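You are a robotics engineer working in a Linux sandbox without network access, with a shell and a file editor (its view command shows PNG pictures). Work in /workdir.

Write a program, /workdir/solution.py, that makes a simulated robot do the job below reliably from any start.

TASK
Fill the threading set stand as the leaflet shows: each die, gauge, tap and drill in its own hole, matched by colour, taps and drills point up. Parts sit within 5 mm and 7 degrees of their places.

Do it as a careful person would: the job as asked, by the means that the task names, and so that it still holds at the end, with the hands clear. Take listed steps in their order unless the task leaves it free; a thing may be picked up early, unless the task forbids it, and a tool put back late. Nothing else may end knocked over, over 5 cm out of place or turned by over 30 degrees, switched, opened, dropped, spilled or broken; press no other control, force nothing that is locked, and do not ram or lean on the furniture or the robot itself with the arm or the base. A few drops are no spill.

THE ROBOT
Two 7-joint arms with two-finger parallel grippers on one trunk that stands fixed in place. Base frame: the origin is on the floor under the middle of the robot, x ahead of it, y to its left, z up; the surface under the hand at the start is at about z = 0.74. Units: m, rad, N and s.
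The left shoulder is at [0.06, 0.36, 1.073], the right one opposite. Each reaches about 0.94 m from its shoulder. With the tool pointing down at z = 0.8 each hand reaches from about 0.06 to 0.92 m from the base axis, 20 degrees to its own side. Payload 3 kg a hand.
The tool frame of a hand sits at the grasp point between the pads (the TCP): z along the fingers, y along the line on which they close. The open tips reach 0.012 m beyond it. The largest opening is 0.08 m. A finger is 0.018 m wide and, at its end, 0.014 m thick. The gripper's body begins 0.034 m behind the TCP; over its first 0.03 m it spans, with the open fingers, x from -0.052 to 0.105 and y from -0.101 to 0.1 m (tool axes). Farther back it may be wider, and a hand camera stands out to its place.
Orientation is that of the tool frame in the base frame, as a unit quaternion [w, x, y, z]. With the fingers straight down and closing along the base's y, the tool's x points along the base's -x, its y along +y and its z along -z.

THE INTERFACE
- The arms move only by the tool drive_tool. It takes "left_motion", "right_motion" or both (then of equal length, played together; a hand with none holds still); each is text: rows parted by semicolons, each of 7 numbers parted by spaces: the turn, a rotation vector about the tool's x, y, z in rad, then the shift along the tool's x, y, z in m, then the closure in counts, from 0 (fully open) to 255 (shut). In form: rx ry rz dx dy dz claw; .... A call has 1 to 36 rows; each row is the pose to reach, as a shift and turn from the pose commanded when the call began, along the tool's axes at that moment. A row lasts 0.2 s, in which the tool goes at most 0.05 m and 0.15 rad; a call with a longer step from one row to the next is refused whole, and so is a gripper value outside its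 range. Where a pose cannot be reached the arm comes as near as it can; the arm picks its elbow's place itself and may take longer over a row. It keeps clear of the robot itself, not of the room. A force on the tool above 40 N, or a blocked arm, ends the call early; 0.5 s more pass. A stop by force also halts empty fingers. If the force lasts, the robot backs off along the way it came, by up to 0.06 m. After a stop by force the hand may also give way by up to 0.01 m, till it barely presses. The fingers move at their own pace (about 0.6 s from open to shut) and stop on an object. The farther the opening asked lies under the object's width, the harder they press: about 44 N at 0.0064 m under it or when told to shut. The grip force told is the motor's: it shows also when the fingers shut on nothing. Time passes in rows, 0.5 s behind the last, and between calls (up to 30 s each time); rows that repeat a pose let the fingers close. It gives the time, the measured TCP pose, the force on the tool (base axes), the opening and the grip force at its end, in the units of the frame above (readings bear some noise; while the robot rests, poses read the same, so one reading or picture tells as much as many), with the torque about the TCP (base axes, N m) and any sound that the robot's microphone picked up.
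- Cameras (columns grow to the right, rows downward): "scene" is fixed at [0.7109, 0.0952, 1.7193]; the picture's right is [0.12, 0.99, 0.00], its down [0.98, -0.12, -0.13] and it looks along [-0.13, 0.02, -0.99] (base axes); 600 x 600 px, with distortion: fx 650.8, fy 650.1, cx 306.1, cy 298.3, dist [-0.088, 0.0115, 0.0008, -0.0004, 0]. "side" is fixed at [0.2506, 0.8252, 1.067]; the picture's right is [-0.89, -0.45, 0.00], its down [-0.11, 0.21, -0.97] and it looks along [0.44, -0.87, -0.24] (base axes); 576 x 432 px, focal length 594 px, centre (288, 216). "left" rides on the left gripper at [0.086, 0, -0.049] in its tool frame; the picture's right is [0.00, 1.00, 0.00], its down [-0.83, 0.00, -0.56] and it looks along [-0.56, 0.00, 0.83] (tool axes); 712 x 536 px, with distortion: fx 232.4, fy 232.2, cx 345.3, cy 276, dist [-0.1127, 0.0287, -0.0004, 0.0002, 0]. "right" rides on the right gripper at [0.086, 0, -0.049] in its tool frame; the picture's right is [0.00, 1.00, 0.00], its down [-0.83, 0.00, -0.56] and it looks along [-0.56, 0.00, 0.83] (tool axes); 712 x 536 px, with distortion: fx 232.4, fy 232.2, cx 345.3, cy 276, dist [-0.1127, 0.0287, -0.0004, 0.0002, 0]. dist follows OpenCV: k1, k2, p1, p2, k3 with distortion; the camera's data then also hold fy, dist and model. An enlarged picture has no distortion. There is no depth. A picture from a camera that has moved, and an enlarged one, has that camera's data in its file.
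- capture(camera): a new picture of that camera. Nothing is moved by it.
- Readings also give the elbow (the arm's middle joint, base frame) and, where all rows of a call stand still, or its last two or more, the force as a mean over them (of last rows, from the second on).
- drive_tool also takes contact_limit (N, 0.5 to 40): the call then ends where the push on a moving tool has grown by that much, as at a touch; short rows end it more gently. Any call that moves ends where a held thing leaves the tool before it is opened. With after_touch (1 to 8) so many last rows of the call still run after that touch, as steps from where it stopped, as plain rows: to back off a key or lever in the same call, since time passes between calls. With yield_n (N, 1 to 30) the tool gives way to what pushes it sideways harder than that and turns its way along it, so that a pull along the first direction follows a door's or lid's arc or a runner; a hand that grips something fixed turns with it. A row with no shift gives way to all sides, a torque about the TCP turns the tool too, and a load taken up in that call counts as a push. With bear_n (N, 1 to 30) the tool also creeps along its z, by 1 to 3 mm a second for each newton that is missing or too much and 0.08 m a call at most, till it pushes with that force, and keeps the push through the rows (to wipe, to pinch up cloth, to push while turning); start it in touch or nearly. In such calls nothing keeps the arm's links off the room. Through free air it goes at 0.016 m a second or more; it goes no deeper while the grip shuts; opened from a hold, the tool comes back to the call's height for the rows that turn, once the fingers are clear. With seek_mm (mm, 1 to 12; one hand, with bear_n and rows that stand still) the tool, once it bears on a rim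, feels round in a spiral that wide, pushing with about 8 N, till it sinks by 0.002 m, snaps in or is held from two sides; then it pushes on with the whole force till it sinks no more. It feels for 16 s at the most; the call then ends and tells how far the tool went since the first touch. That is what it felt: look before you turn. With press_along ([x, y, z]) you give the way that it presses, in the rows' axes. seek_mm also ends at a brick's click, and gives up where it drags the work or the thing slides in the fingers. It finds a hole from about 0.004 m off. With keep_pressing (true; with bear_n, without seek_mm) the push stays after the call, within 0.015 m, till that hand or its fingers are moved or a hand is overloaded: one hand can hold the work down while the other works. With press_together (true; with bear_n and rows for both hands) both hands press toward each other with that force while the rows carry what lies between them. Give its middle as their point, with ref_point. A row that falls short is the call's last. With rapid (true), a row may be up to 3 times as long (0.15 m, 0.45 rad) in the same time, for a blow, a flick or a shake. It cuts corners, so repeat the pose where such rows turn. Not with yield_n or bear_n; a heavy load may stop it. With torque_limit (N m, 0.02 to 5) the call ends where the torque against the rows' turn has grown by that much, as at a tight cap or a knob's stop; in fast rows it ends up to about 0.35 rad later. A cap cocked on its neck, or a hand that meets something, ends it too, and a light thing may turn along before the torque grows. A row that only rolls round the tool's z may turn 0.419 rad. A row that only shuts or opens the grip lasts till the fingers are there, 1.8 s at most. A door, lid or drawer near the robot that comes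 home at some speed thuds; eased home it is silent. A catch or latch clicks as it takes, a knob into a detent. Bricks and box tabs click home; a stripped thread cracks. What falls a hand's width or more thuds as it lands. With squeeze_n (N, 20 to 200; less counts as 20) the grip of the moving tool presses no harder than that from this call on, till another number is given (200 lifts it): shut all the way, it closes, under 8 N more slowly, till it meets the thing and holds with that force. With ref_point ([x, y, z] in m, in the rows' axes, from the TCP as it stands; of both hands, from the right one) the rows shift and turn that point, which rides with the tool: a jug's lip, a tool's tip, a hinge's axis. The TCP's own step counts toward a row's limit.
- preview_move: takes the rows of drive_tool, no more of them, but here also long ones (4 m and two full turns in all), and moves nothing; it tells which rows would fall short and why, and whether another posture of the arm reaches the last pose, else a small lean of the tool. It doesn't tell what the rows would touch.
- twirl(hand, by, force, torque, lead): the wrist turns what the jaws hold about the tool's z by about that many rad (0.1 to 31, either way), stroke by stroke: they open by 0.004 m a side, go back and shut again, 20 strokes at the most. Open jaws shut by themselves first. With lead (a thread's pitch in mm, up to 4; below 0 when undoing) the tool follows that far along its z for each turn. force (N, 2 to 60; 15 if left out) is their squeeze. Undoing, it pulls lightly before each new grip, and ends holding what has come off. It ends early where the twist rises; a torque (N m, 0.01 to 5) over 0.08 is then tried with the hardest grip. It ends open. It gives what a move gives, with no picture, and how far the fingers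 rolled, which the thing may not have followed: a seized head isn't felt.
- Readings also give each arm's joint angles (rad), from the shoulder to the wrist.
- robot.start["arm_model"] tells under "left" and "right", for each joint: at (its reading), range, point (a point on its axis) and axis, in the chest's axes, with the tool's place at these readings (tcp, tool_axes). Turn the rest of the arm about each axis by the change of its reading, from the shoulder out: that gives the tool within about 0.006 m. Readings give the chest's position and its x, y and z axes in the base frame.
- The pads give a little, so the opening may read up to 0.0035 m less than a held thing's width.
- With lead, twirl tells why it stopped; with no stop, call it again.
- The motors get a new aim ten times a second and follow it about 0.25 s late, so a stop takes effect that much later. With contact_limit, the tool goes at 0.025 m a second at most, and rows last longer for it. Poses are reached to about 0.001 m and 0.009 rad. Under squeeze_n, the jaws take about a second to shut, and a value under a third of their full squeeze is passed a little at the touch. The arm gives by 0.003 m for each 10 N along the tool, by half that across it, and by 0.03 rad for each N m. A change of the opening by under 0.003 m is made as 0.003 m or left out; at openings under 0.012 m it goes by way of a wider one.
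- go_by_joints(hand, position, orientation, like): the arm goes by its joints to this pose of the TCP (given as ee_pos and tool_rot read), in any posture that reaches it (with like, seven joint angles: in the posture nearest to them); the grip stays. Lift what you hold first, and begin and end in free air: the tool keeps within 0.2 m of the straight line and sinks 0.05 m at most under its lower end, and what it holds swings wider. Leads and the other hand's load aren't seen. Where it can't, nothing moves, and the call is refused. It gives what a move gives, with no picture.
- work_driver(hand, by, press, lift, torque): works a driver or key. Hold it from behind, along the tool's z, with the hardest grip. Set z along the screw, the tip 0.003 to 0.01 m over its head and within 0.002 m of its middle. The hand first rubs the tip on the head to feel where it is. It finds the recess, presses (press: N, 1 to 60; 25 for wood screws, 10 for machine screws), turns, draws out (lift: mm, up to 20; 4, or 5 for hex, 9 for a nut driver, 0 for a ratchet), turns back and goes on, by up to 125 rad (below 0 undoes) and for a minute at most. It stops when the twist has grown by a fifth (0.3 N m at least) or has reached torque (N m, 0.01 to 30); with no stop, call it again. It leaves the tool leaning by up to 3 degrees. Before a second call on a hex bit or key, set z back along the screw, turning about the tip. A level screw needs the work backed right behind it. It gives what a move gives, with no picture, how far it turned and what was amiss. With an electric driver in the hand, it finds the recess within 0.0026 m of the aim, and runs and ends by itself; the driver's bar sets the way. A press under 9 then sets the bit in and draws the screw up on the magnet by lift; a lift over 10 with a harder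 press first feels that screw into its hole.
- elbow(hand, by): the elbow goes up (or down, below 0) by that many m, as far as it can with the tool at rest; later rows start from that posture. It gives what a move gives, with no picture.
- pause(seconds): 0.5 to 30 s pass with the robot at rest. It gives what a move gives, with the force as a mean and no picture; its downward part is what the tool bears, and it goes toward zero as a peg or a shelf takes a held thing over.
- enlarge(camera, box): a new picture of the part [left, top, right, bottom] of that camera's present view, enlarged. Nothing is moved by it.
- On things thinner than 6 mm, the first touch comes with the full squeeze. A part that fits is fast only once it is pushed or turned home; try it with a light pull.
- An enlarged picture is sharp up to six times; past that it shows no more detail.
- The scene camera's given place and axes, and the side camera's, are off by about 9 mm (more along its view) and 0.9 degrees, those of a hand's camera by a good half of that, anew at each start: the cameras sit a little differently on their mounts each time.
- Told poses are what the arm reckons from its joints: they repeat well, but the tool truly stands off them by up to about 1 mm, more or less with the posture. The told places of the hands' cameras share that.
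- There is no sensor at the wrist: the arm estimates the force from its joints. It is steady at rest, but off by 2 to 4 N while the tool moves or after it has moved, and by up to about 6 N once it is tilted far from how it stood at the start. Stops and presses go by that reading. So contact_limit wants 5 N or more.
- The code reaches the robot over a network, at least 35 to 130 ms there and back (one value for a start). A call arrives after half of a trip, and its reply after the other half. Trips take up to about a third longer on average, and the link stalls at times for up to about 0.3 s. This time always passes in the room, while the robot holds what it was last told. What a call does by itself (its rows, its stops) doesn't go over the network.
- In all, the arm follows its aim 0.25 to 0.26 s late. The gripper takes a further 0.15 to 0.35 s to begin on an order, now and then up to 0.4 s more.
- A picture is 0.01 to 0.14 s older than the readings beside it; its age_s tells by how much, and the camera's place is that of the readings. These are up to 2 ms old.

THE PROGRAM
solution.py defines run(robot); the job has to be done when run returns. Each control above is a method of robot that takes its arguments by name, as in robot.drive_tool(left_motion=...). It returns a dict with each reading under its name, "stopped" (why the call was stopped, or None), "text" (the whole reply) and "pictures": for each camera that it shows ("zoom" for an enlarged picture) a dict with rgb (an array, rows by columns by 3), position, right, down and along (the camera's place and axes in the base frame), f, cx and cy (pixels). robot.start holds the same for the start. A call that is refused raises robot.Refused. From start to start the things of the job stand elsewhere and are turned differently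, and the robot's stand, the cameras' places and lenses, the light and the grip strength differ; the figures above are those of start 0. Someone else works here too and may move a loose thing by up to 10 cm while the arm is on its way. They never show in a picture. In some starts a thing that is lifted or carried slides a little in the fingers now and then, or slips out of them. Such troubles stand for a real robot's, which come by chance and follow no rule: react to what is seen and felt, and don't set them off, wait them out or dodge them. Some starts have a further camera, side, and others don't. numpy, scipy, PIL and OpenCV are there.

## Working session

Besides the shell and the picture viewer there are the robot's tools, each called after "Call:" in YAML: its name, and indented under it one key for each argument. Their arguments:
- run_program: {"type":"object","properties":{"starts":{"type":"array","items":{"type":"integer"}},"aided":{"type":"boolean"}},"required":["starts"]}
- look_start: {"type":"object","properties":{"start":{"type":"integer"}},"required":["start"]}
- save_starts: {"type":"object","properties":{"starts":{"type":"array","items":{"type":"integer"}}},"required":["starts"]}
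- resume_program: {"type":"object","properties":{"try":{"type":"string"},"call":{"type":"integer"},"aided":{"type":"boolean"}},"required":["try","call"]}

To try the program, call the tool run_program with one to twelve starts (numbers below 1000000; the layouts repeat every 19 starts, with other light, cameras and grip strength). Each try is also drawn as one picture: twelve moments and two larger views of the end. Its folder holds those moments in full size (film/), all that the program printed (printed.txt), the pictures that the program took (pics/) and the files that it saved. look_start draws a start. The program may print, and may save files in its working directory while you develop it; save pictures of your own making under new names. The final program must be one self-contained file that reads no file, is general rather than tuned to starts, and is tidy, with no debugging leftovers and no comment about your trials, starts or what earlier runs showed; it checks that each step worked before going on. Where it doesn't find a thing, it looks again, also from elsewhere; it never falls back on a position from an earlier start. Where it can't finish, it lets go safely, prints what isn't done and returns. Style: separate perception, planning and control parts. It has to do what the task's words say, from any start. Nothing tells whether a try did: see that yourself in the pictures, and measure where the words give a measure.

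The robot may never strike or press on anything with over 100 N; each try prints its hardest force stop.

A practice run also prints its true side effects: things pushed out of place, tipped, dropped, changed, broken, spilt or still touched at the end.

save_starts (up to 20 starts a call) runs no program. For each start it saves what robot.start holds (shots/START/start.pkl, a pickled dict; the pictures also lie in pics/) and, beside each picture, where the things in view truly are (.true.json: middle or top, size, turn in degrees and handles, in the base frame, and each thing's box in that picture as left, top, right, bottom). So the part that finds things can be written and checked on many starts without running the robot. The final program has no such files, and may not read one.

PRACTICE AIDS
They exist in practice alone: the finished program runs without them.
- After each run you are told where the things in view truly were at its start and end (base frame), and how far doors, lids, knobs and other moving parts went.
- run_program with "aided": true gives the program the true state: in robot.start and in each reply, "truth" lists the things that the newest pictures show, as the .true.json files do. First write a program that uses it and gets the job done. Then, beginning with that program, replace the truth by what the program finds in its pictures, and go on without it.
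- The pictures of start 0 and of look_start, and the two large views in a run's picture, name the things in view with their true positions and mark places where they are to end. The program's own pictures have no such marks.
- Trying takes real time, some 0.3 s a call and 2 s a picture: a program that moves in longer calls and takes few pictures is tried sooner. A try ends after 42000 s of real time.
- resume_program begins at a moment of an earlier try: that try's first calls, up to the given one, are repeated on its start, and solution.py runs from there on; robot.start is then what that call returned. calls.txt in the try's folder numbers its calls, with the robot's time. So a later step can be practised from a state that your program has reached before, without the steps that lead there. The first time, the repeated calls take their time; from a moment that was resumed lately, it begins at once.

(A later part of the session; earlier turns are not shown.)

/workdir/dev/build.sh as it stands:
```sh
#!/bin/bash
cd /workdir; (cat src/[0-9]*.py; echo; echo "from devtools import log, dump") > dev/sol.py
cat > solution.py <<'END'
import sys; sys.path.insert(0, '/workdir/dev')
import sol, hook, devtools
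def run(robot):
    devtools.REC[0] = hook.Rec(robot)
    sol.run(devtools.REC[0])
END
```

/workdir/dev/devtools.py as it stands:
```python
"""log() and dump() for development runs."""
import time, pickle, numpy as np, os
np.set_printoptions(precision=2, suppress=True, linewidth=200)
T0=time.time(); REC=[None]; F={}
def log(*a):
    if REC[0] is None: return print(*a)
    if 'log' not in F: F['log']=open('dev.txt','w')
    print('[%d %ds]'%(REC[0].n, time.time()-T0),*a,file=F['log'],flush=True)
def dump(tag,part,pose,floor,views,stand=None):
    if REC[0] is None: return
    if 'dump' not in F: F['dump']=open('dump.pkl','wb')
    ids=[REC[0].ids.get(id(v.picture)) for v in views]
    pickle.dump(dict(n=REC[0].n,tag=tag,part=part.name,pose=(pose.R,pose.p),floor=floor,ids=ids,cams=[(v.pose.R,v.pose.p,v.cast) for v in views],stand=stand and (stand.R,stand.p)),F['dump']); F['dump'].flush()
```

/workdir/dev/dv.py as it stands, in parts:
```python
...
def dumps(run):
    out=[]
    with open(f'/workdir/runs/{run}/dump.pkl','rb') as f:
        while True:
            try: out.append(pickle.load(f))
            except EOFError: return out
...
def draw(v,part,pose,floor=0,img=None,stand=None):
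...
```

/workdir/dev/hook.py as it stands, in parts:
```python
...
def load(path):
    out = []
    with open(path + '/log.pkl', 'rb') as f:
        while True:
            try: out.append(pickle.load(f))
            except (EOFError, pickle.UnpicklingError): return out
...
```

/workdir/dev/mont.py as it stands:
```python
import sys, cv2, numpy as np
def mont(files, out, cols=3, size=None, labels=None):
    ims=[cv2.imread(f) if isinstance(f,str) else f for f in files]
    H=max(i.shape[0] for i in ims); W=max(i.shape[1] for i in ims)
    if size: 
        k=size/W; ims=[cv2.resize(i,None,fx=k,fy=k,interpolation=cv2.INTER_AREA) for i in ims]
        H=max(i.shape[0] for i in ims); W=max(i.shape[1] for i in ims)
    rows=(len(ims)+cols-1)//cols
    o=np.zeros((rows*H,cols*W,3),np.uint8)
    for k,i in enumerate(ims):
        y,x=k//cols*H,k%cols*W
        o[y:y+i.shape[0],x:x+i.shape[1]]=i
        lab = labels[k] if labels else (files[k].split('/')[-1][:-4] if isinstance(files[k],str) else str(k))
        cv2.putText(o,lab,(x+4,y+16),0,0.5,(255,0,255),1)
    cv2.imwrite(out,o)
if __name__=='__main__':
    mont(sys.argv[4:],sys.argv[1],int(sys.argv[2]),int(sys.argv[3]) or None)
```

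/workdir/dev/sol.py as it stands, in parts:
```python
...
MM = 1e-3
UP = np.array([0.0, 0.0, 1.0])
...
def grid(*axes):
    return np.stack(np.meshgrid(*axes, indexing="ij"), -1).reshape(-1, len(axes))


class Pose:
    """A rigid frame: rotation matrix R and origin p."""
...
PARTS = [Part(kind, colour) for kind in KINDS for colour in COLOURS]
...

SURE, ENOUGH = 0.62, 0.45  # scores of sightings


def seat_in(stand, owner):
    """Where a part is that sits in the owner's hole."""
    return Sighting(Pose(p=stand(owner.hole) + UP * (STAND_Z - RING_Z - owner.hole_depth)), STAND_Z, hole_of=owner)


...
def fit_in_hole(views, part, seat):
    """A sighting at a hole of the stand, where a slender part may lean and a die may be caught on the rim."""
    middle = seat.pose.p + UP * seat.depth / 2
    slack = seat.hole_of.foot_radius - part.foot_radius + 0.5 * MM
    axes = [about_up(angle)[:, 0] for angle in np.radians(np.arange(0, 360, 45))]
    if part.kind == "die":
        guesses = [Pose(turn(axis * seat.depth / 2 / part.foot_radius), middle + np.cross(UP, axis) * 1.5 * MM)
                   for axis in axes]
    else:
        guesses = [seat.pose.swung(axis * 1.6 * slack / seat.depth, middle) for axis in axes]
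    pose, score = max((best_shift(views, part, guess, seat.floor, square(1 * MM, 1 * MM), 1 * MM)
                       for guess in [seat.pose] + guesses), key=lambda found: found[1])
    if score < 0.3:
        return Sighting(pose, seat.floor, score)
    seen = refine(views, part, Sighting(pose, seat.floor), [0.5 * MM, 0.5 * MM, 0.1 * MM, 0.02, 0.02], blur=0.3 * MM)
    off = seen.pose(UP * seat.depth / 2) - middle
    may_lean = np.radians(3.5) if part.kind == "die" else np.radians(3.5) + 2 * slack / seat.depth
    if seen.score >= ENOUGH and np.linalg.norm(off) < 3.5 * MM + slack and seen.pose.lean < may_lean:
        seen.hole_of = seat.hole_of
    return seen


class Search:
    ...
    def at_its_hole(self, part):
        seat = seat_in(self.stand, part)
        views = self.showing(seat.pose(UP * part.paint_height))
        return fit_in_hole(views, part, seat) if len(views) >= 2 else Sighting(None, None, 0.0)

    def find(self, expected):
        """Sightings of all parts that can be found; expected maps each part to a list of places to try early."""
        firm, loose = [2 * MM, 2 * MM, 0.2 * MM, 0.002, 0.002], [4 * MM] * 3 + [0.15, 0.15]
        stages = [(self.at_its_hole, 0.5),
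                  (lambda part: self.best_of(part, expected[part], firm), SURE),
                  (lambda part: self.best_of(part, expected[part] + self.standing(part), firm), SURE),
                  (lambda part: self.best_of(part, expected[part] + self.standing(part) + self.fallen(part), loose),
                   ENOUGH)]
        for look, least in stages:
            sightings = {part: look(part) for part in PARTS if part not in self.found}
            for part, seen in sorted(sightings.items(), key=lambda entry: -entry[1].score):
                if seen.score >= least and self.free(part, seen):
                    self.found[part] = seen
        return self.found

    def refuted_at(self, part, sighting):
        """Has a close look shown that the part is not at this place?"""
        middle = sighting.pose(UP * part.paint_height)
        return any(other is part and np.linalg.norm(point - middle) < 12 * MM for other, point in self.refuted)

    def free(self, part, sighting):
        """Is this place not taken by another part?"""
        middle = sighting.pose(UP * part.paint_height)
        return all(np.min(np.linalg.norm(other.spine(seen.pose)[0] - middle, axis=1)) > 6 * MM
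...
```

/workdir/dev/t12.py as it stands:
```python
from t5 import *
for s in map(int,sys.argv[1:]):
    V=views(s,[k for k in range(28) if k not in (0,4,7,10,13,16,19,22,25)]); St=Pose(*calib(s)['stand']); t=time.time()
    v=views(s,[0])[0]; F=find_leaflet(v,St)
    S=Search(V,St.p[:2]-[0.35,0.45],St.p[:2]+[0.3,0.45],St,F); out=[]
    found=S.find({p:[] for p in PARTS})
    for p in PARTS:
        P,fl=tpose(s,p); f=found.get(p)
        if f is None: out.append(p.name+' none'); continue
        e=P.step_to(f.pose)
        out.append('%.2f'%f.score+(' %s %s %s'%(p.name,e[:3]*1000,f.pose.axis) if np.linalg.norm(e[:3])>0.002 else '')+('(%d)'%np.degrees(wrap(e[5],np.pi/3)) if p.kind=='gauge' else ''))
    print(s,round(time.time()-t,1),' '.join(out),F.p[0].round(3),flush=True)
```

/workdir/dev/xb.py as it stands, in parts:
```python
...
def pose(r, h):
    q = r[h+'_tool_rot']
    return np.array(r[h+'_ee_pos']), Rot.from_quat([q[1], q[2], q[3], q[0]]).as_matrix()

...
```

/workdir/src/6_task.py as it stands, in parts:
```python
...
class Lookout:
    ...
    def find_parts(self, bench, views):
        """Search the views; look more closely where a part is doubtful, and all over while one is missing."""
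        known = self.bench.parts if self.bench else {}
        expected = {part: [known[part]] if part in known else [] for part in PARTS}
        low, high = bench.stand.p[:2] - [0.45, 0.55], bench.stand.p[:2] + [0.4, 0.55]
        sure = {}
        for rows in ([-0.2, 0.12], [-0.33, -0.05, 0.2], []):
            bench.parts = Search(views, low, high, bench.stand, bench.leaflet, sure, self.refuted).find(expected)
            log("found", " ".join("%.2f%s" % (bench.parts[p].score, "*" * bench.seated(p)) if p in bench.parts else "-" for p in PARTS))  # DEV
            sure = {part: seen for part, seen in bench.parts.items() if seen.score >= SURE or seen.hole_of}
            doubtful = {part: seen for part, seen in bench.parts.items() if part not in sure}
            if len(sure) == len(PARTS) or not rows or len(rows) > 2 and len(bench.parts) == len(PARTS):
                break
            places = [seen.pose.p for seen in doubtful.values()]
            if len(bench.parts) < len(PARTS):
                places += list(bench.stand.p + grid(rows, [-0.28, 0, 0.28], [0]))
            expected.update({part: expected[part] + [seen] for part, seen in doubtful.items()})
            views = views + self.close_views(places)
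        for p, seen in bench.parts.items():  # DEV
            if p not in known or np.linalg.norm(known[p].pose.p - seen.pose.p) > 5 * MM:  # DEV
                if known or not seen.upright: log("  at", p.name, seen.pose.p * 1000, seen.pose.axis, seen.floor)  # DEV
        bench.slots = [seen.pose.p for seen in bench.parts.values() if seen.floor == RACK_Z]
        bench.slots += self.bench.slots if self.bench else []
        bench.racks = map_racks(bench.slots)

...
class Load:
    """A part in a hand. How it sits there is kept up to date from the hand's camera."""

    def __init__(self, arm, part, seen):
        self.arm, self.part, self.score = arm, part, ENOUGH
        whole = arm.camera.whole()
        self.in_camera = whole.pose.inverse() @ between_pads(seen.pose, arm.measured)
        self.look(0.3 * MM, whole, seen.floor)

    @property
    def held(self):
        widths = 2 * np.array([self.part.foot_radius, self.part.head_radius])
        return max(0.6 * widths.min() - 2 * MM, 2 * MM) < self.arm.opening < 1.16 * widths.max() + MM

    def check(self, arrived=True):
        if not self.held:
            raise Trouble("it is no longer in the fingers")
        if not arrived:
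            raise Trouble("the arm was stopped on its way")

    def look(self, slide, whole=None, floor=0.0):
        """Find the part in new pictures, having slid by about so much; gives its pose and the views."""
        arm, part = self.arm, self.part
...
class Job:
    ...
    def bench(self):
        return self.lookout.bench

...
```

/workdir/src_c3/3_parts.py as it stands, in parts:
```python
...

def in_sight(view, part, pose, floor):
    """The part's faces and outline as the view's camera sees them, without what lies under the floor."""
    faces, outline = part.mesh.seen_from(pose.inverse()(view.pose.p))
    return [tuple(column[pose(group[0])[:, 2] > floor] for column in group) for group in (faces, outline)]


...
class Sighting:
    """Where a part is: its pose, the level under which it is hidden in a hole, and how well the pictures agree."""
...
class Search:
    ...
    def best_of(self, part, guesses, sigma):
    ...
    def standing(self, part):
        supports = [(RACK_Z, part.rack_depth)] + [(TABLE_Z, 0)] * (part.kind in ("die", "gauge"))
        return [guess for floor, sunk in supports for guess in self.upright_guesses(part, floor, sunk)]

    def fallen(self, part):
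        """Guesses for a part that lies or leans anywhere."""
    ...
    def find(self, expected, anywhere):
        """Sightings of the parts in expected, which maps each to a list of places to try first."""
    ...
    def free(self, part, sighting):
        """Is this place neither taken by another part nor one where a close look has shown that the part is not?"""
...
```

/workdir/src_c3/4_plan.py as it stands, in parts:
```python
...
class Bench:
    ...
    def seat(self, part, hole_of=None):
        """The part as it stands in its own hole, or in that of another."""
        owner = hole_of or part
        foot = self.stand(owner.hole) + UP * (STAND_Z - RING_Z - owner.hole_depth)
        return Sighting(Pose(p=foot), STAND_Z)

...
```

```bash
cd /workdir; python3 - <<'E'
def sub(f,a,b):
    s=open(f).read(); assert s.count(a)==1,(f,a,s.count(a)); open(f,'w').write(s.replace(a,b))
f='src/3_parts.py'
sub(f,'''    off = seen.pose(UP * seat.depth / 2) - middle
    may_lean = np.radians(3.5) if part.kind == "die" else np.radians(3.5) + 2 * slack / seat.depth
    if seen.score >= ENOUGH and np.linalg.norm(off) < 3.5 * MM + slack and seen.pose.lean < may_lean:
        seen.hole_of = seat.hole_of
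    return seen
''','''    return judged(part, seen, seat)


def judged(part, seen, seat):
    """The sighting, marked as one in that hole if it is."""
    slack = seat.hole_of.foot_radius - part.foot_radius + 0.5 * MM
    may_lean = np.radians(3.5) + (0 if part.kind == "die" else 2 * slack / seat.depth)
    off = seen.pose(UP * seat.depth / 2) - seat.pose(UP * seat.depth / 2)
    if seen.score >= ENOUGH and np.linalg.norm(off) < 3 * MM + slack and seen.pose.lean < may_lean:
        return Sighting(seen.pose, seat.floor, seen.score, seat.hole_of)
    return seen
''')
s=open(f).read()
a=s.index('    def find(self, expected):'); b=s.index('    def refuted_at')
s=s[:a]+'''    def find(self, expected):
        """Sightings of all parts that can be found; expected maps each part to a list of places to try first."""
        firm, loose = [2 * MM, 2 * MM, 0.2 * MM, 0.002, 0.002], [4 * MM] * 3 + [0.15, 0.15]

        def as_expected(part):
            hole = seat_in(self.stand, part).pose.p
            if any(np.linalg.norm(guess.pose.p - hole) < 12 * MM for guess in expected[part]):
                return self.at_its_hole(part)
            return self.best_of(part, expected[part], firm)

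        def anywhere(part):
            guesses = expected[part] + self.standing(part) + self.fallen(part)
            return max(self.best_of(part, guesses, loose), self.at_its_hole(part), key=lambda seen: seen.score)

        for look, least in ((as_expected, SURE), (lambda part: self.best_of(part, self.standing(part), firm), SURE),
                            (anywhere, ENOUGH)):
            sightings = {part: look(part) for part in PARTS if part not in self.found}
            for part, seen in sorted(sightings.items(), key=lambda entry: -entry[1].score):
                if seen.score >= least and self.free(part, seen):
                    self.found[part] = judged(part, seen, seat_in(self.stand, part))
        return self.found

'''+s[b:]
s=s.replace('''    @property
    def depth(self):''','''    @property
    def sure(self):
        return self.score >= (SURE if self.upright else 0.75)

    @property
    def depth(self):''')
s=s.replace('''SURE, ENOUGH = 0.62, 0.45  # scores of sightings


''','').replace('''def in_sight(view''','''SURE, ENOUGH = 0.62, 0.45  # scores of sightings


def in_sight(view''',1)
open(f,'w').write(s)
f='src/6_task.py'
sub(f,'''            sure = {part: seen for part, seen in bench.parts.items() if seen.score >= SURE or seen.hole_of}
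            doubtful = {part: seen for part, seen in bench.parts.items() if part not in sure}
            if len(sure) == len(PARTS) or not rows or len(rows) > 2 and len(bench.parts) == len(PARTS):
                break
            places = [seen.pose.p for seen in doubtful.values()]
            if len(bench.parts) < len(PARTS):
                places += list(bench.stand.p + grid(rows, [-0.28, 0, 0.28], [0]))
''','''            sure = {part: seen for part, seen in bench.parts.items() if seen.sure}
            doubtful = {part: seen for part, seen in bench.parts.items() if not seen.sure}
            missing = len(bench.parts) < len(PARTS) or any(seen.score < SURE and not seen.upright
                                                           for seen in doubtful.values())
            if not rows or not (missing or doubtful and len(rows) == 2):
                break
            places = [seen.pose(UP * part.paint_height) for part, seen in doubtful.items()]
            if missing:
                places += list(bench.stand.p + grid(rows, [-0.28, 0, 0.28], [0]))
''')
E
bash dev/build.sh; cd dev; python3 t12.py 0; cat ../solution.py
```

```text
0 5.8 0.75 0.77 0.81 0.71 0.98(0) 0.88(8) 0.93(0) 0.90(-1) 0.75 0.73 0.86 0.78 0.83 0.74 0.80 0.81 0.84
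import sys; sys.path.insert(0, '/workdir/dev')
import sol, hook, devtools
def run(robot):
    devtools.REC[0] = hook.Rec(robot)
    sol.run(devtools.REC[0])
```

Call:
run_program:
  starts: [1]

```text
start 1: the program ran to its end; ended at 2161 s after 2529 calls; force stops 0; side effects: none; picture: runs/013_start1/film.png
truly, at the start (base frame, m): threading set stand middle [0.631, 0.014, 0.758], turned 167.0 degrees; yellow-banded round die middle [0.551, -0.219, 0.77], turned -84.0 degrees; thread plug gauge middle [0.649, 0.203, 0.779], turned -98.0 degrees; yellow-banded thread tap middle [0.727, -0.225, 0.78], turned -84.0 degrees; yellow-banded drill bit middle [0.764, 0.188, 0.798], turned -98.0 degrees; blue-banded round die middle [0.595, 0.237, 0.771], turned -98.0 degrees; thread plug gauge middle [0.669, -0.232, 0.781], turned -84.0 degrees; blue-banded thread tap middle [0.713, 0.247, 0.784], turned -98.0 degrees; blue-banded drill bit middle [0.778, -0.167, 0.802], turned -84.0 degrees; red-banded round die middle [0.537, 0.245, 0.773], turned -98.0 degrees; thread plug gauge middle [0.663, -0.18, 0.783], turned -84.0 degrees; red-banded thread tap middle [0.706, 0.196, 0.788], turned -98.0 degrees; red-banded drill bit middle [0.784, -0.219, 0.81], turned -84.0 degrees; green-banded round die middle [0.608, -0.212, 0.775], turned -84.0 degrees; thread plug gauge middle [0.656, 0.255, 0.785], turned -98.0 degrees; green-banded thread tap middle [0.721, -0.174, 0.795], turned -84.0 degrees
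truly, at the end (base frame, m): threading set stand middle [0.631, 0.014, 0.758], turned 167.0 degrees; yellow-banded round die middle [0.728, 0.044, 0.776], turned -59.0 degrees; thread plug gauge middle [0.716, -0.004, 0.789], turned -120.0 degrees; yellow-banded thread tap middle [0.707, -0.041, 0.79], turned -70.0 degrees; yellow-banded drill bit middle [0.698, -0.077, 0.808], turned -95.0 degrees; blue-banded round die middle [0.671, 0.057, 0.776], turned -133.0 degrees; thread plug gauge middle [0.66, 0.009, 0.791], turned 49.0 degrees; blue-banded thread tap middle [0.651, -0.027, 0.794], turned -140.0 degrees; blue-banded drill bit middle [0.642, -0.063, 0.812], turned -77.0 degrees; red-banded round die middle [0.615, 0.071, 0.778], turned -103.0 degrees; thread plug gauge middle [0.603, 0.023, 0.793], turned 19.0 degrees; red-banded thread tap middle [0.594, -0.014, 0.798], turned -25.0 degrees; red-banded drill bit middle [0.585, -0.05, 0.82], turned -76.0 degrees; green-banded round die middle [0.559, 0.086, 0.78], turned -24.0 degrees; thread plug gauge middle [0.547, 0.036, 0.795], turned -109.0 degrees; green-banded thread tap middle [0.538, 0.0, 0.805], turned -148.0 degrees
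yellow die: it is not seen where it was put
yellow die: the fingers did not get hold of it
blue die: it is not seen where it was put
red die: it is not seen where it was put
red die: it is not seen where it was put
red gauge: the arm was stopped on its way
red gauge: it is not seen where it was put
blue gauge: it did not go into the hole
Not in their holes: yellow die, yellow tap, green drill
```

```bash
cd /workdir; cut -c1-150 runs/013_start1/dev.txt | grep -v "mount" | sed -n 1,110p
```

```text
[74 68s] found 0.58 0.66 0.84 0.71 0.99 0.87 0.92 0.83 0.72 0.70 0.73 0.71 0.81 0.71 0.77 0.86
[139 142s] found 0.64 0.66 0.84 0.71 0.99 0.87 0.92 0.83 0.72 0.70 0.73 0.71 0.81 0.71 0.77 0.86
[140 148s] leg green die right 0.3 tilt 0 
[143 151s] hover 0.91 [ 0.36  0.41  0.02  0.24 -0.41  0.  ]
[148 157s] grasp 0.0447 0.89 [ -0.18   0.49   0.4   -0.2  -10.5   -0.  ]
[152 163s] high 0.85 [ 0.09 -0.08  0.12  0.11 -6.36  0.  ]
[155 166s]   off [ -0.61  -0.48 -11.82] lean [-3.31 -2.45] 0.83 9 [-0.2   0.25  1.27]
[158 168s]   off [ 0.24 -0.42 -7.34] lean [-2.43 -2.97] 0.85 9 [-0.02 -0.11  0.79]
[161 171s]   off [-0.36  0.59 -3.41] lean [-0.26 -3.27] 0.87 9 [-0.22  0.12  2.05]
[163 173s] sunk green die 4.6 [0.7 0.8 1.6]
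[167 177s] placed 0.81 [ 0.04  0.12  0.02 13.86  0.15]
[170 180s] leg yellow die left 1.2 tilt 1 
[174 185s] hover 0.87 [ 5.47  1.03 -0.03 -0.15  0.08  0.  ]
[175 185s] leg yellow die left 3.2 tilt 1 
[178 187s] hover 0.86 [ 0.03  0.23 -0.02 -0.17  0.04  0.  ]
[183 192s] grasp 0.0235 0.88 [  0.6    2.49  -0.97 -10.42 -16.98   0.  ]
[187 198s] high 0.87 [ 1.25  0.01 -0.84 -1.59 -7.98 -0.  ]
[190 201s]   off [  2.49   1.63 -10.65] lean [12.58  1.01] 0.85 9 [-0.05 -0.15 -1.16]
[193 204s]   off [-0.75  0.52 -6.35] lean [2.4 3.4] 0.87 9 [ 0.08  0.12 -3.32]
[196 206s]   off [ 0.33 -0.54 -4.3 ] lean [1.19 1.33] 0.86 9 [-0.18  0.23  1.56]
[198 209s] sunk yellow die 2.0 [ 0.1 -0.4  1. ]
[202 212s] placed 0.74 [   0.7    -0.14    2.48 -130.71  122.27]
[202 212s] TROUBLE yellow die it is not seen where it was put
[276 274s] found 0.65 0.70 0.80 - 0.98 0.87 0.90 0.88 0.67 0.72 0.74 0.71 0.80 0.81 0.80 0.82
[302 304s] STOPPED left [ -15.68   43.93   -0.8    -1.84   -0.89 -685.53] None
[332 337s] found 0.65 0.70 0.80 - 0.98 0.87 0.90 0.88 0.67 0.72 0.74 0.71 0.80 0.81 0.80 0.82
[343 352s] STOPPED left [ -5.27 -92.35   1.3    0.84   4.44 503.34] None
[346 353s] STOPPED left [  44.31  -37.51    2.3    -1.41    6.26 -577.73] None
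[349 356s] STOPPED left [  10.12   12.23    2.5     3.74    6.34 -703.65] None
[389 392s] STOPPED right [  10.33  -30.96   18.2    -5.23    3.57 -190.01] None
[392 394s] STOPPED right [ 60.01 -84.8   18.2    1.65   4.33 905.54] None
[395 395s] STOPPED right [  29.02 -124.54   14.6     6.95    4.1  1627.59] None
[415 414s] found 0.65 0.70 0.80 0.58 0.98 0.87 0.90 0.88 0.67 0.72 0.74 0.71 0.80 0.81 0.80 0.82
[415 414s]   at yellow die [721.67  49.24 780.2 ] [-0.08 -0.06  1.  ] 0.0
[415 417s] NO WAY green die
[417 420s] leg yellow die left 0.0 tilt 1 
[420 423s] hover 0.65 [ 5.05  6.01  0.   -0.04 -0.05 -0.01]
[421 423s] leg yellow die left 0.0 tilt 1 
[424 425s] hover 0.7 [ 0.37  0.71  0.05  0.08 -0.03  0.  ]
[429 428s] grasp 0.0 0.62 [ -2.86   0.54  -0.7  -11.76  -2.49   0.  ]
[431 429s] TROUBLE yellow die the fingers did not get hold of it
[504 485s] found 0.61 0.58 0.69 0.60 0.95 0.86 0.92 0.85 0.64 0.60 0.65 0.71 0.78 0.80 0.73 0.72
[541 518s] found 0.67 0.74 0.69 0.68 0.95 0.86 0.92 0.85 0.64 0.77 0.65 0.71 0.78 0.80 0.73 0.72
[541 518s]   at yellow die [726.53  47.21 773.86] [ 0.16 -0.13  0.98] 0.776
[541 518s] NO WAY yellow die
[542 518s] leg blue die left 0.5 tilt 0 
[545 521s] hover 0.89 [ 0.96 -0.66  0.02  0.05  0.02  0.  ]
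[550 525s] grasp 0.0288 0.91 [-0.57  1.78  0.99  5.82 -5.32  0.  ]
[554 530s] high 0.86 [  0.14   0.23   0.19   0.95 -12.91  -0.  ]
[557 533s]   off [ 3.75  0.2  -9.13] lean [15.08  3.89] 0.83 13 [-0.33  0.22  3.39]
[560 535s]   off [-0.01 -0.78 -7.15] lean [-2.77 -0.69] 0.85 12 [-0.29  0.2   2.02]
[563 537s]   off [ 0.37 -0.12 -4.5 ] lean [-2.79 -3.93] 0.85 9 [-0.26  0.12  2.07]
[565 540s] sunk blue die 2.3 [-1.3 -0.8  3.6]
[569 544s] placed 0.8 [  0.36   0.26   2.47 124.65 110.81]
[569 544s] TROUBLE blue die it is not seen where it was put
[645 603s] found 0.61 0.65* 0.69 0.61 0.98 0.81 0.92 0.86 0.66 0.66 0.75 0.72 0.82 0.82 0.78 0.84
[664 623s] found 0.66 0.65* 0.69 0.65* 0.98 0.81 0.92 0.86 0.66 0.66 0.75 0.72 0.82 0.82 0.78 0.84
[665 623s] leg red die left 0.2 tilt 0 
[668 626s] hover 0.86 [ 1.27 -2.66  0.03  0.03  0.07  0.  ]
[673 630s] grasp 0.0372 0.88 [  0.13   2.3    1.12 -20.6   -0.28  -0.  ]
[677 635s] high 0.89 [ -0.66   0.59   0.79  15.56 -11.67  -0.  ]
[680 638s]   off [  3.29   1.27 -10.69] lean [-12.31  21.58] 0.86 13 [-0.42  0.4  -2.99]
[683 640s]   off [ 0.32  0.16 -6.84] lean [ 2.53 -1.33] 0.85 13 [-0.04  0.07  0.27]
[686 642s]   off [ 0.36  0.09 -4.03] lean [-0.81 -4.78] 0.87 13 [-0.19  0.    5.04]
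[688 644s] sunk red die 2.4 [0.4 0.2 0.7]
[692 648s] placed 0.76 [ -1.1    0.52   2.45 -61.32  85.38]
[692 648s] TROUBLE red die it is not seen where it was put
[768 708s] found 0.62 0.64* 0.55 0.46 0.98 0.84 0.93 0.91 0.73 0.69 0.73 0.74 0.82 0.80 0.75 0.85
[787 729s] found 0.68 0.64* 0.64 0.70* 0.98 0.84 0.93 0.91 0.73 0.69 0.73 0.74 0.82 0.80 0.75 0.85
[788 729s] leg red die left 0.6 tilt 3 
[791 731s] hover 0.7 [-0.11  0.18 -0.01 -0.09  0.12 -0.01]
[796 735s] grasp 0.0372 0.62 [ -0.41   1.63   0.27 -13.96   1.41   0.  ]
[800 740s] high 0.87 [-1.45  0.45 -0.9  -6.06 70.2  -0.  ]
[803 742s]   off [  3.84   1.01 -10.44] lean [-33.59 -67.35] 0.87 14 [-0.13 -0.2   8.86]
[806 745s]   off [ 0.36 -0.7  -7.44] lean [-6.56 -7.55] 0.89 14 [-0.21  0.18  4.38]
[809 747s]   off [ 0.02  0.26 -3.53] lean [ -4.63 -11.01] 0.88 14 [-0.07 -0.07  1.99]
[811 749s] sunk red die 4.1 [ 0.8 -0.7  0.8]
[815 752s] placed 0.72 [ -2.96   0.98   2.55   0.03 149.33]
[815 752s] TROUBLE red die it is not seen where it was put
[889 812s] found 0.63 0.62 0.59 0.58 0.98 0.87 0.91 0.86 0.72 0.71 0.75 0.70 0.82 0.81 0.74 0.83
[899 828s] found 0.63 0.62 0.63 0.71* 0.98 0.87 0.91 0.86 0.72 0.71 0.75 0.70 0.82 0.81 0.74 0.83
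[899 828s]   at yellow die [728.28  46.89 766.38] [ 0. -0.  1.] 0.766
[899 829s] NO WAY blue die
[899 829s] NO WAY red die
[901 838s] leg red gauge right 1.3 tilt 10 
[905 842s] hover 0.95 [ -0.88   0.39   0.09  -1.41   0.62 -55.36]
[910 846s] grasp 0.0161 0.99 [-2.66  0.27  1.49 -2.71 22.96 -6.1 ]
[915 854s] high 0.98 [-0.28 -0.02  0.29 -0.08 -3.25 -3.05]
[916 855s] STOPPED right [-1.23 -1.94 10.59 -4.11 -2.09  2.25] None
[921 862s] high 0.99 [ 0.17  0.1  -0.47  1.89  5.47 -2.31]
[925 864s]   off [ -0.47   0.77 -11.49] lean [14.32 15.53] 0.99 16 [-0.02  0.16  4.26]
[929 867s]   off [ 0.42 -0.14 -7.28] lean [2.37 0.96] 0.99 16 [-0.15 -0.18  4.82]
[933 871s]   off [ 0.1  -0.52 -2.82] lean [ 1.02 -1.21] 0.99 16 [ 0.12  0.14 -2.61]
[935 873s] sunk red gauge 1.1 [ 1.1 -1.2  1.8]
[939 876s]   off [ -0.28  -0.53 -11.88] lean [ 2.67 -2.57] 0.99 16 [ 0.08 -0.02 -0.45]
[943 881s]   off [ 0.66  0.34 -7.18] lean [ 0.69 -5.96] 0.99 16 [ 0.02  0.09 -3.7 ]
[947 884s]   off [-0.07 -0.32 -3.47] lean [ 3.97 -4.01] 0.99 16 [-0.14 -0.03  3.75]
[949 887s] sunk red gauge 0.2 [ 0.6 -1.1  2. ]
[953 890s]   off [ -0.01   0.3  -10.54] lean [ 2.63 -4.9 ] 0.99 16 [ 0.05 -0.01 -1.78]
[957 893s]   off [ 0.11  0.23 -7.3 ] lean [ 3.29 -4.25] 0.99 16 [ 0.13 -0.01  0.48]
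[961 896s]   off [-0.12  0.61 -3.81] lean [ 3.44 -3.4 ] 0.99 16 [-0.06 -0.01  1.13]
[963 898s] sunk red gauge 0.1 [ 0.4 -0.9  1.9]
[967 901s]   off [ -0.43  -0.24 -10.68] lean [ 2.   -4.23] 0.99 16 [ 0.    0.06 -1.33]
[971 904s]   off [-0.45 -0.37 -7.29] lean [ 1.17 -4.82] 0.99 16 [ 0.03  0.13 -1.2 ]
[975 907s]   off [ 0.68 -0.08 -3.57] lean [-0.15 -6.49] 0.99 16 [-0.08 -0.05 -1.81]
[977 911s] sunk red gauge 19.9 [ 0.6 -3.   2.7]
[978 913s] TROUBLE red gauge the arm was stopped on its way
[1052 973s] found 0.63 0.63* 0.57 0.54 0.98 0.87 0.87 0.83 0.63 0.68 0.75 0.65 0.83 0.71 0.72 0.81
[1062 990s] found 0.63 0.63* 0.60* 0.68 0.98 0.87 0.87 0.83 0.63 0.68 0.75 0.65 0.83 0.71 0.72 0.81
[1062 990s]   at yellow die [721.62  49.09 779.67] [-0.04 -0.16  0.99] 0.0
```

```bash
cd /workdir; grep mount runs/013_start1/dev.txt | head -6; cut -c1-130 runs/013_start1/dev.txt | grep -v "mount\|  off" | sed -n 88,200p; cd dev; python3 dv.py 013_start1 174 178 202 569 692 815
```

```text
[43 32s] mount left [ 3.31 -5.31 -1.92  2.53 -3.33 -3.97] 4.3 [630.15  15.28 776.6 ] 2.8974
[74 57s] mount right [ 0.33 -5.85 -5.33 -1.29  6.43  1.75] 1.3 [631.11  14.04 776.6 ] 2.9051
[245 244s] mount left [ 2.89 -5.53 -2.58  1.73 -3.22 -2.19] 4.3 [629.08  15.11 776.6 ] 2.8964
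[276 267s] mount right [ 0.2  -5.85 -5.21 -1.09  6.61  1.81] 0.7 [631.1  14.1 776.6] 2.9051
[473 454s] mount left [ 2.31 -5.62 -4.4  -2.69 -1.99 -9.06] 5.8 [629.54  18.37 776.6 ] 2.9065
[504 474s] mount right [ 0.31 -5.97 -5.25 -0.9   6.64  1.59] 1.0 [630.96  14.18 776.6 ] 2.9056
[1091 1020s] sunk red gauge 20.0 [-0.2 -0.4  3.2]
[1095 1023s] placed 0.93 [ -0.53  -4.27   0.13 -57.78  20.63]
[1095 1023s] TROUBLE red gauge it is not seen where it was put
[1170 1085s] found 0.60* 0.57* 0.60* 0.53 0.99 0.86 0.83* 0.88 0.68 0.72 0.74 0.65 0.78 0.73 0.77 0.82
[1181 1100s] STOPPED left [  3.8    7.05   0.7   -7.58   3.25 -52.6 ] None
[1198 1113s] found 0.64* 0.63 0.64 0.72* 0.99 0.86 0.83* 0.88 0.68 0.72 0.74 0.65 0.78 0.73 0.77 0.82
[1198 1113s]   at red gauge [602.9   24.51 755.69] [-0.01 -0.01  1.  ] 0.776
[1198 1113s]   at yellow die [727.46  42.93 771.09] [-0.02  0.    1.  ] 0.776
[1198 1113s]   at blue die [669.09  60.57 773.6 ] [ 0.11 -0.11  0.99] 0.776
[1200 1115s] leg blue gauge right 0.7 tilt -10 
[1203 1118s] hover 0.94 [ 0.49  0.33  0.14  0.06  1.37 56.27]
[1208 1122s] grasp 0.0141 0.91 [ -0.12   0.38  -0.87  -0.42  -1.27 -14.39]
[1213 1129s] high 0.89 [ -1.64  -0.08   0.1    0.04  40.82 -21.98]
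[1227 1142s] sunk blue gauge 1.0 [ 0.7 -1.7  3.8]
[1241 1154s] sunk blue gauge 1.1 [ 0.6 -0.5  3.1]
[1255 1165s] sunk blue gauge 1.3 [-0.2 -0.5  3.5]
[1269 1178s] sunk blue gauge 0.9 [ 0.1 -0.4  3.8]
[1283 1191s] sunk blue gauge 1.6 [ 0.3 -1.4  2.6]
[1297 1203s] sunk blue gauge 1.5 [-0.1 -1.4  3.2]
[1311 1215s] sunk blue gauge 1.0 [-0.1 -2.6  2.6]
[1325 1229s] sunk blue gauge 1.2 [ 0.8 -0.6  2.7]
[1339 1242s] sunk blue gauge 1.0 [ 0.7 -1.1  1.9]
[1345 1250s] high 0.93 [-0.22 -0.14  0.26 -4.35 10.31 -6.36]
[1359 1261s] sunk blue gauge 1.5 [ 0.3 -1.3  1.9]
[1373 1273s] sunk blue gauge 0.9 [-0.3 -1.8  3.2]
[1387 1283s] sunk blue gauge 1.2 [-1.1 -2.8  5.2]
[1401 1296s] sunk blue gauge 1.3 [-0.3 -1.9  3.2]
[1415 1308s] sunk blue gauge 0.4 [-0.2 -1.2  2.6]
[1429 1320s] sunk blue gauge 0.9 [ 0.7 -0.4  2.7]
[1443 1332s] sunk blue gauge 0.6 [ 0.4 -2.   3.8]
[1457 1343s] sunk blue gauge 0.9 [-1.  -2.3  2.5]
[1471 1355s] sunk blue gauge 0.8 [ 0.1 -1.3  2.6]
[1474 1360s] TROUBLE blue gauge it did not go into the hole
[1548 1424s] found 0.65* 0.64 0.58 0.59 0.97 0.96 0.86* 0.80 0.66 0.69 0.74 0.69 0.81 0.75 0.74 0.80
[1558 1441s] found 0.65* 0.64 0.62 0.77* 0.97 0.96 0.86* 0.80 0.66 0.69 0.74 0.69 0.81 0.75 0.74 0.80
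[1558 1441s]   at blue gauge [ 671.02 -228.17  776.85] [-0.99 -0.08 -0.08] 0.0
[1558 1441s]   at blue die [672.05  56.12 770.72] [-0.02  0.07  1.  ] 0.0
[1559 1442s] cannot follow left 5.4
[1561 1444s] leg blue gauge right 6.5 tilt 45 
[1565 1449s] hover 0.94 [   0.31    0.37    0.37 -427.66    9.57   -6.84]
[1569 1453s] leg blue gauge left 5.0 tilt 45 
[1573 1457s] hover 0.96 [ -0.65  -1.89   0.33 274.09  43.6   -2.11]
[1574 1458s] leg blue gauge left 5.0 tilt 45 
[1577 1460s] hover 0.96 [   0.08    0.05   -0.28 -507.95  -40.11   -6.63]
[1578 1460s] leg blue gauge left 5.0 tilt 45 
[1581 1462s] hover 0.96 [ -0.07   0.    -0.2  -12.36   2.32  -0.4 ]
[1587 1466s] grasp 0.015 0.94 [  0.97   1.13  -0.26 -17.39  -1.51 282.87]
[1592 1472s] high 0.97 [  2.97   0.29   0.2    9.38 -44.49 138.01]
[1606 1484s] sunk blue gauge 18.6 [-0.1 -0.4  1.1]
[1610 1486s] placed 0.84 [ 1.85  1.92  0.19  8.68 -8.12]
[1610 1487s] NO WAY blue die
[1610 1487s] NO WAY red die
[1611 1488s] leg green gauge left 0.8 tilt 0 
[1614 1491s] hover 0.94 [ 0.67 -1.07  0.26 -1.7   1.81  0.48]
[1619 1495s] grasp 0.02 0.98 [-2.43  1.7   1.6   0.73 10.81 -2.72]
[1624 1503s] high 0.98 [-0.44 -0.06  0.01 -1.35  8.35 12.1 ]
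[1638 1518s] sunk green gauge 20.8 [-0.2 -0.6  0.2]
[1642 1520s] placed 0.97 [ 0.39  1.05  0.07 37.55 23.86]
[1642 1521s] NO WAY blue die
[1642 1521s] NO WAY red die
[1643 1522s] leg yellow gauge left 0.6 tilt 1 
[1646 1524s] hover 0.99 [ 0.35  1.18  0.12  1.33 -0.01 -4.58]
[1651 1528s] grasp 0.0121 0.98 [-1.4   1.44  1.21 -2.14 14.98 13.49]
[1656 1534s] high 0.99 [-0.9   0.17 -0.22  0.86 25.41  6.68]
[1670 1546s] sunk yellow gauge 2.3 [-1.1  0.2  0.5]
[1684 1561s] sunk yellow gauge 19.7 [ 0.6 -0.2  0.3]
[1688 1565s] placed 0.88 [ 1.61  1.5   0.07 39.51 18.98]
[1688 1565s] NO WAY blue die
[1688 1565s] NO WAY red die
[1691 1574s] leg yellow tap right 1.3 tilt -10 
[1694 1577s] hover 0.82 [ 3.26  3.52  0.01 -0.05 -0.02  0.  ]
[1695 1577s] leg yellow tap right 1.3 tilt -10 
[1698 1580s] hover 0.84 [-0.15  0.14  0.02  0.03  0.19 -0.  ]
[1703 1584s] grasp 0.0079 0.85 [-0.02  0.12  0.78 -8.21 -1.64  0.  ]
[1708 1590s] high 0.86 [-1.48  0.21  0.25  2.45 33.11  0.  ]
[1722 1603s] sunk yellow tap 20.2 [ 0.1 -0.8  3. ]
[1726 1609s] placed 0.84 [  0.18   0.    -0.02 -15.96  -7.74]
[1726 1609s] NO WAY blue die
[1726 1609s] NO WAY red die
[1729 1616s] leg blue tap left 1.4 tilt 0 
[1732 1618s] hover 0.8 [ 1.96  2.16 -0.01 -0.2   0.09 -0.  ]
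[1737 1622s] grasp 0.0099 0.84 [ 1.18  1.37 -0.4  -0.18 -8.9  -0.  ]
[1742 1628s] high 0.85 [ 0.24 -0.01 -0.03 -2.53 -6.67 -0.  ]
[1756 1640s] sunk blue tap 2.7 [0.4 0.2 0.3]
[1770 1655s] sunk blue tap 24.2 [1.  0.8 0.3]
[1774 1658s] placed 0.81 [  1.03  -1.1   -0.   -21.21  16.11]
[1774 1658s] NO WAY blue die
[1774 1659s] NO WAY red die
[1775 1660s] leg red tap left 0.4 tilt 0 
[1778 1663s] hover 0.81 [-0.28  1.44  0.    0.29 -0.04  0.  ]
[1783 1667s] grasp 0.0117 0.46 [ 0.77  1.06  0.52 -8.41 -0.39  0.  ]
[1788 1674s] high 0.87 [-0.63 -0.03  0.7   0.11 -4.1  -0.  ]
[1802 1688s] sunk red tap 22.1 [0.6 0.4 0.6]
[1806 1695s] placed 0.62 [ 1.03 -0.81 -0.01 23.89 -2.26]
[1806 1695s] NO WAY blue die
[1806 1695s] NO WAY red die
[1809 1698s] leg green tap right 0.6 tilt 10 
[1813 1702s] hover 0.74 [ 0.13 -0.    0.   -0.11 -0.05 -0.  ]
[1818 1707s] grasp 0.0158 0.8 [ 0.18  0.76  0.24  1.51 -2.26  0.  ]
[1823 1713s] high 0.82 [-0.67 -0.25  1.44 -4.57 -9.7   0.  ]
[1837 1726s] sunk green tap 19.3 [-0.1 -0.7  2. ]
[1841 1732s] placed 0.82 [ 0.18 -0.56  0.01 -4.58 -7.2 ]
[1841 1733s] NO WAY blue die
[1841 1733s] NO WAY red die
[1842 1739s] leg blue drill right 0.0 tilt 0 
[1845 1741s] hover 0.77 [ 0.01  0.77  0.02 -0.1   0.18  0.  ]
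[1850 1745s] grasp 0.0084 0.8 [ 0.16 -0.52  0.52 -8.94  3.12  0.  ]
[1855 1750s] WIDE 0.8 0.71 0.74 [ 4.69  0.43 -6.49  4.79  3.34  0.  ]
[1855 1750s] high 0.71 [  0.93   0.35  -0.34   2.36 -22.67   0.  ]
[1869 1763s] sunk blue drill 21.9 [-0.1 -0.6  3.1]
[1873 1769s] placed 0.78 [  1.11   0.77  -0.01  16.94 -19.85]
[1873 1769s] NO WAY blue die
[1873 1769s] NO WAY red die
```

View /workdir/v/a.png

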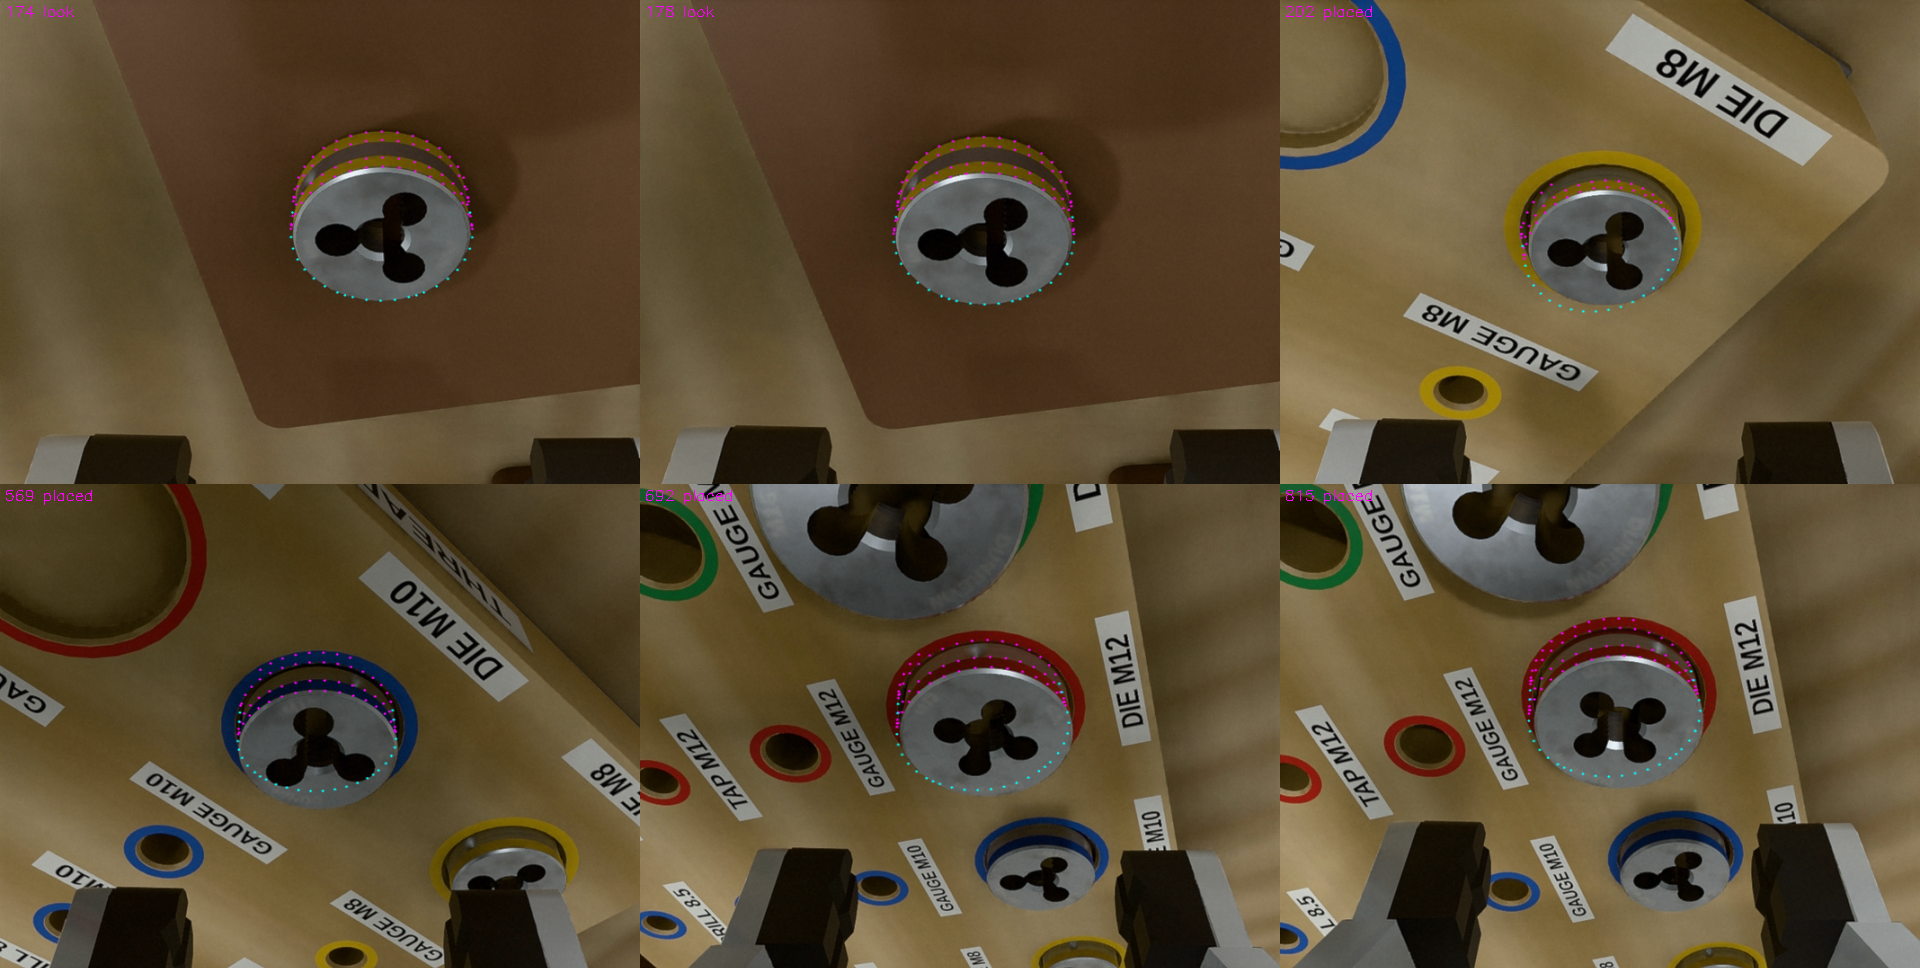

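```bash
cd /workdir/dev; cat > t17.py <<'E'
import hook,sys,dv
from sol import *
from mont import mont
L=hook.load('/workdir/runs/013_start1')
for n in (302,303,343,916,978,1181):
    name,kw,r=L[n]; print(n,name,[ (k,str(v).count(';')+1) for k,v in kw.items()]); print('   ',[l[:260] for l in r['text'].split('\n') if not any(l.startswith(k) for k in ('left_','right_','chest','time'))], r.get('left_joint angles'),r.get('right_joint angles'))
ims=[];labs=[]
for d in dv.dumps('013_start1'):
    if d['n'] in (1208,1225,921):
        V=dv.vws(L,d)
        for v in V[1:]:
            im=dv.draw(v,dv.BY[d['part']],Pose(*d['pose']),d['floor']); ims.append(cv2.resize(im[:,206:506],None,fx=1.25,fy=1.25*1.0)); labs.append(str(d['n']))
mont(ims,'/workdir/v/a.png',5,None,labs)
# calibration residuals
for n in range(5,75):
    if L[n][0]=='capture': print(n,L[n][1],L[n][2]['text'][-60:].replace('\n',' '), L[n][2]['pictures'][L[n][1]['camera']].get('age_s'))
E
python3 t17.py
```

```text
302 drive_tool [('left_motion', 11)]
    ['left hand out of reach, approached as far as the arm can: row 4 (row 4: joint 1 at its end (1 is at the shoulder); short by 0.006 m and 0.07 rad)', "left joints allow a turn about the tool's z of: [4.887, -0.698]"] [2.859, -1.393, -1.557, 1.314, -1.401, 1.628, 1.251] [1.904, 0.773, -2.56, 2.634, 0.415, 1.222, -0.944]
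303 capture [('camera', 1)]
    ['taken'] None None
343 drive_tool [('left_motion', 19)]
    ['left hand out of reach, approached as far as the arm can: row 14 (row 14: joint 2, 4 at its end (1 is at the shoulder); short by 0.021 m and 0.105 rad)', "left joints allow a turn about the tool's z of: [2.269, -3.316]"] [-0.59, -1.723, 1.131, 3.032, 1.145, 1.773, -1.286] [1.799, 0.826, -2.478, 2.627, 0.492, 1.264, -1.014]
916 drive_tool [('right_motion', 3)]
    ['right hand out of reach, approached as far as the arm can: row 1 (row 1: joint 1 at its end (1 is at the shoulder); short by 0.008 m and 0.0 rad)', "right joints allow a turn about the tool's z of: [2.094, -3.491]"] [0.546, -1.119, -0.895, 2.588, -0.777, 1.494, 0.12] [2.859, -1.628, -1.531, 1.548, -1.651, 1.761, -0.145]
978 drive_tool [('right_motion', 1)]
    ["right joints allow a turn about the tool's z of: [3.491, -2.094]"] [0.546, -1.119, -0.895, 2.588, -0.777, 1.494, 0.12] [2.363, -1.452, -1.792, 1.855, -1.658, 1.339, -1.464]
1181 drive_tool [('left_motion', 19)]
    ["left joints allow a turn about the tool's z of: [3.316, -2.269]"] [2.3, -1.429, -1.443, 1.957, -1.386, 1.63, -0.222] [0.806, -1.438, -0.963, 2.548, -0.977, 1.78, 0.325]
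5 {'camera': 'scene'} taken 0.059
14 {'camera': 'left'} taken 0.025
21 {'camera': 'left'} taken 0.046
29 {'camera': 'left'} taken 0.044
37 {'camera': 'left'} taken 0.044
46 {'camera': 'right'} taken 0.045
53 {'camera': 'right'} taken 0.033
60 {'camera': 'right'} taken 0.02
68 {'camera': 'right'} taken 0.02
```

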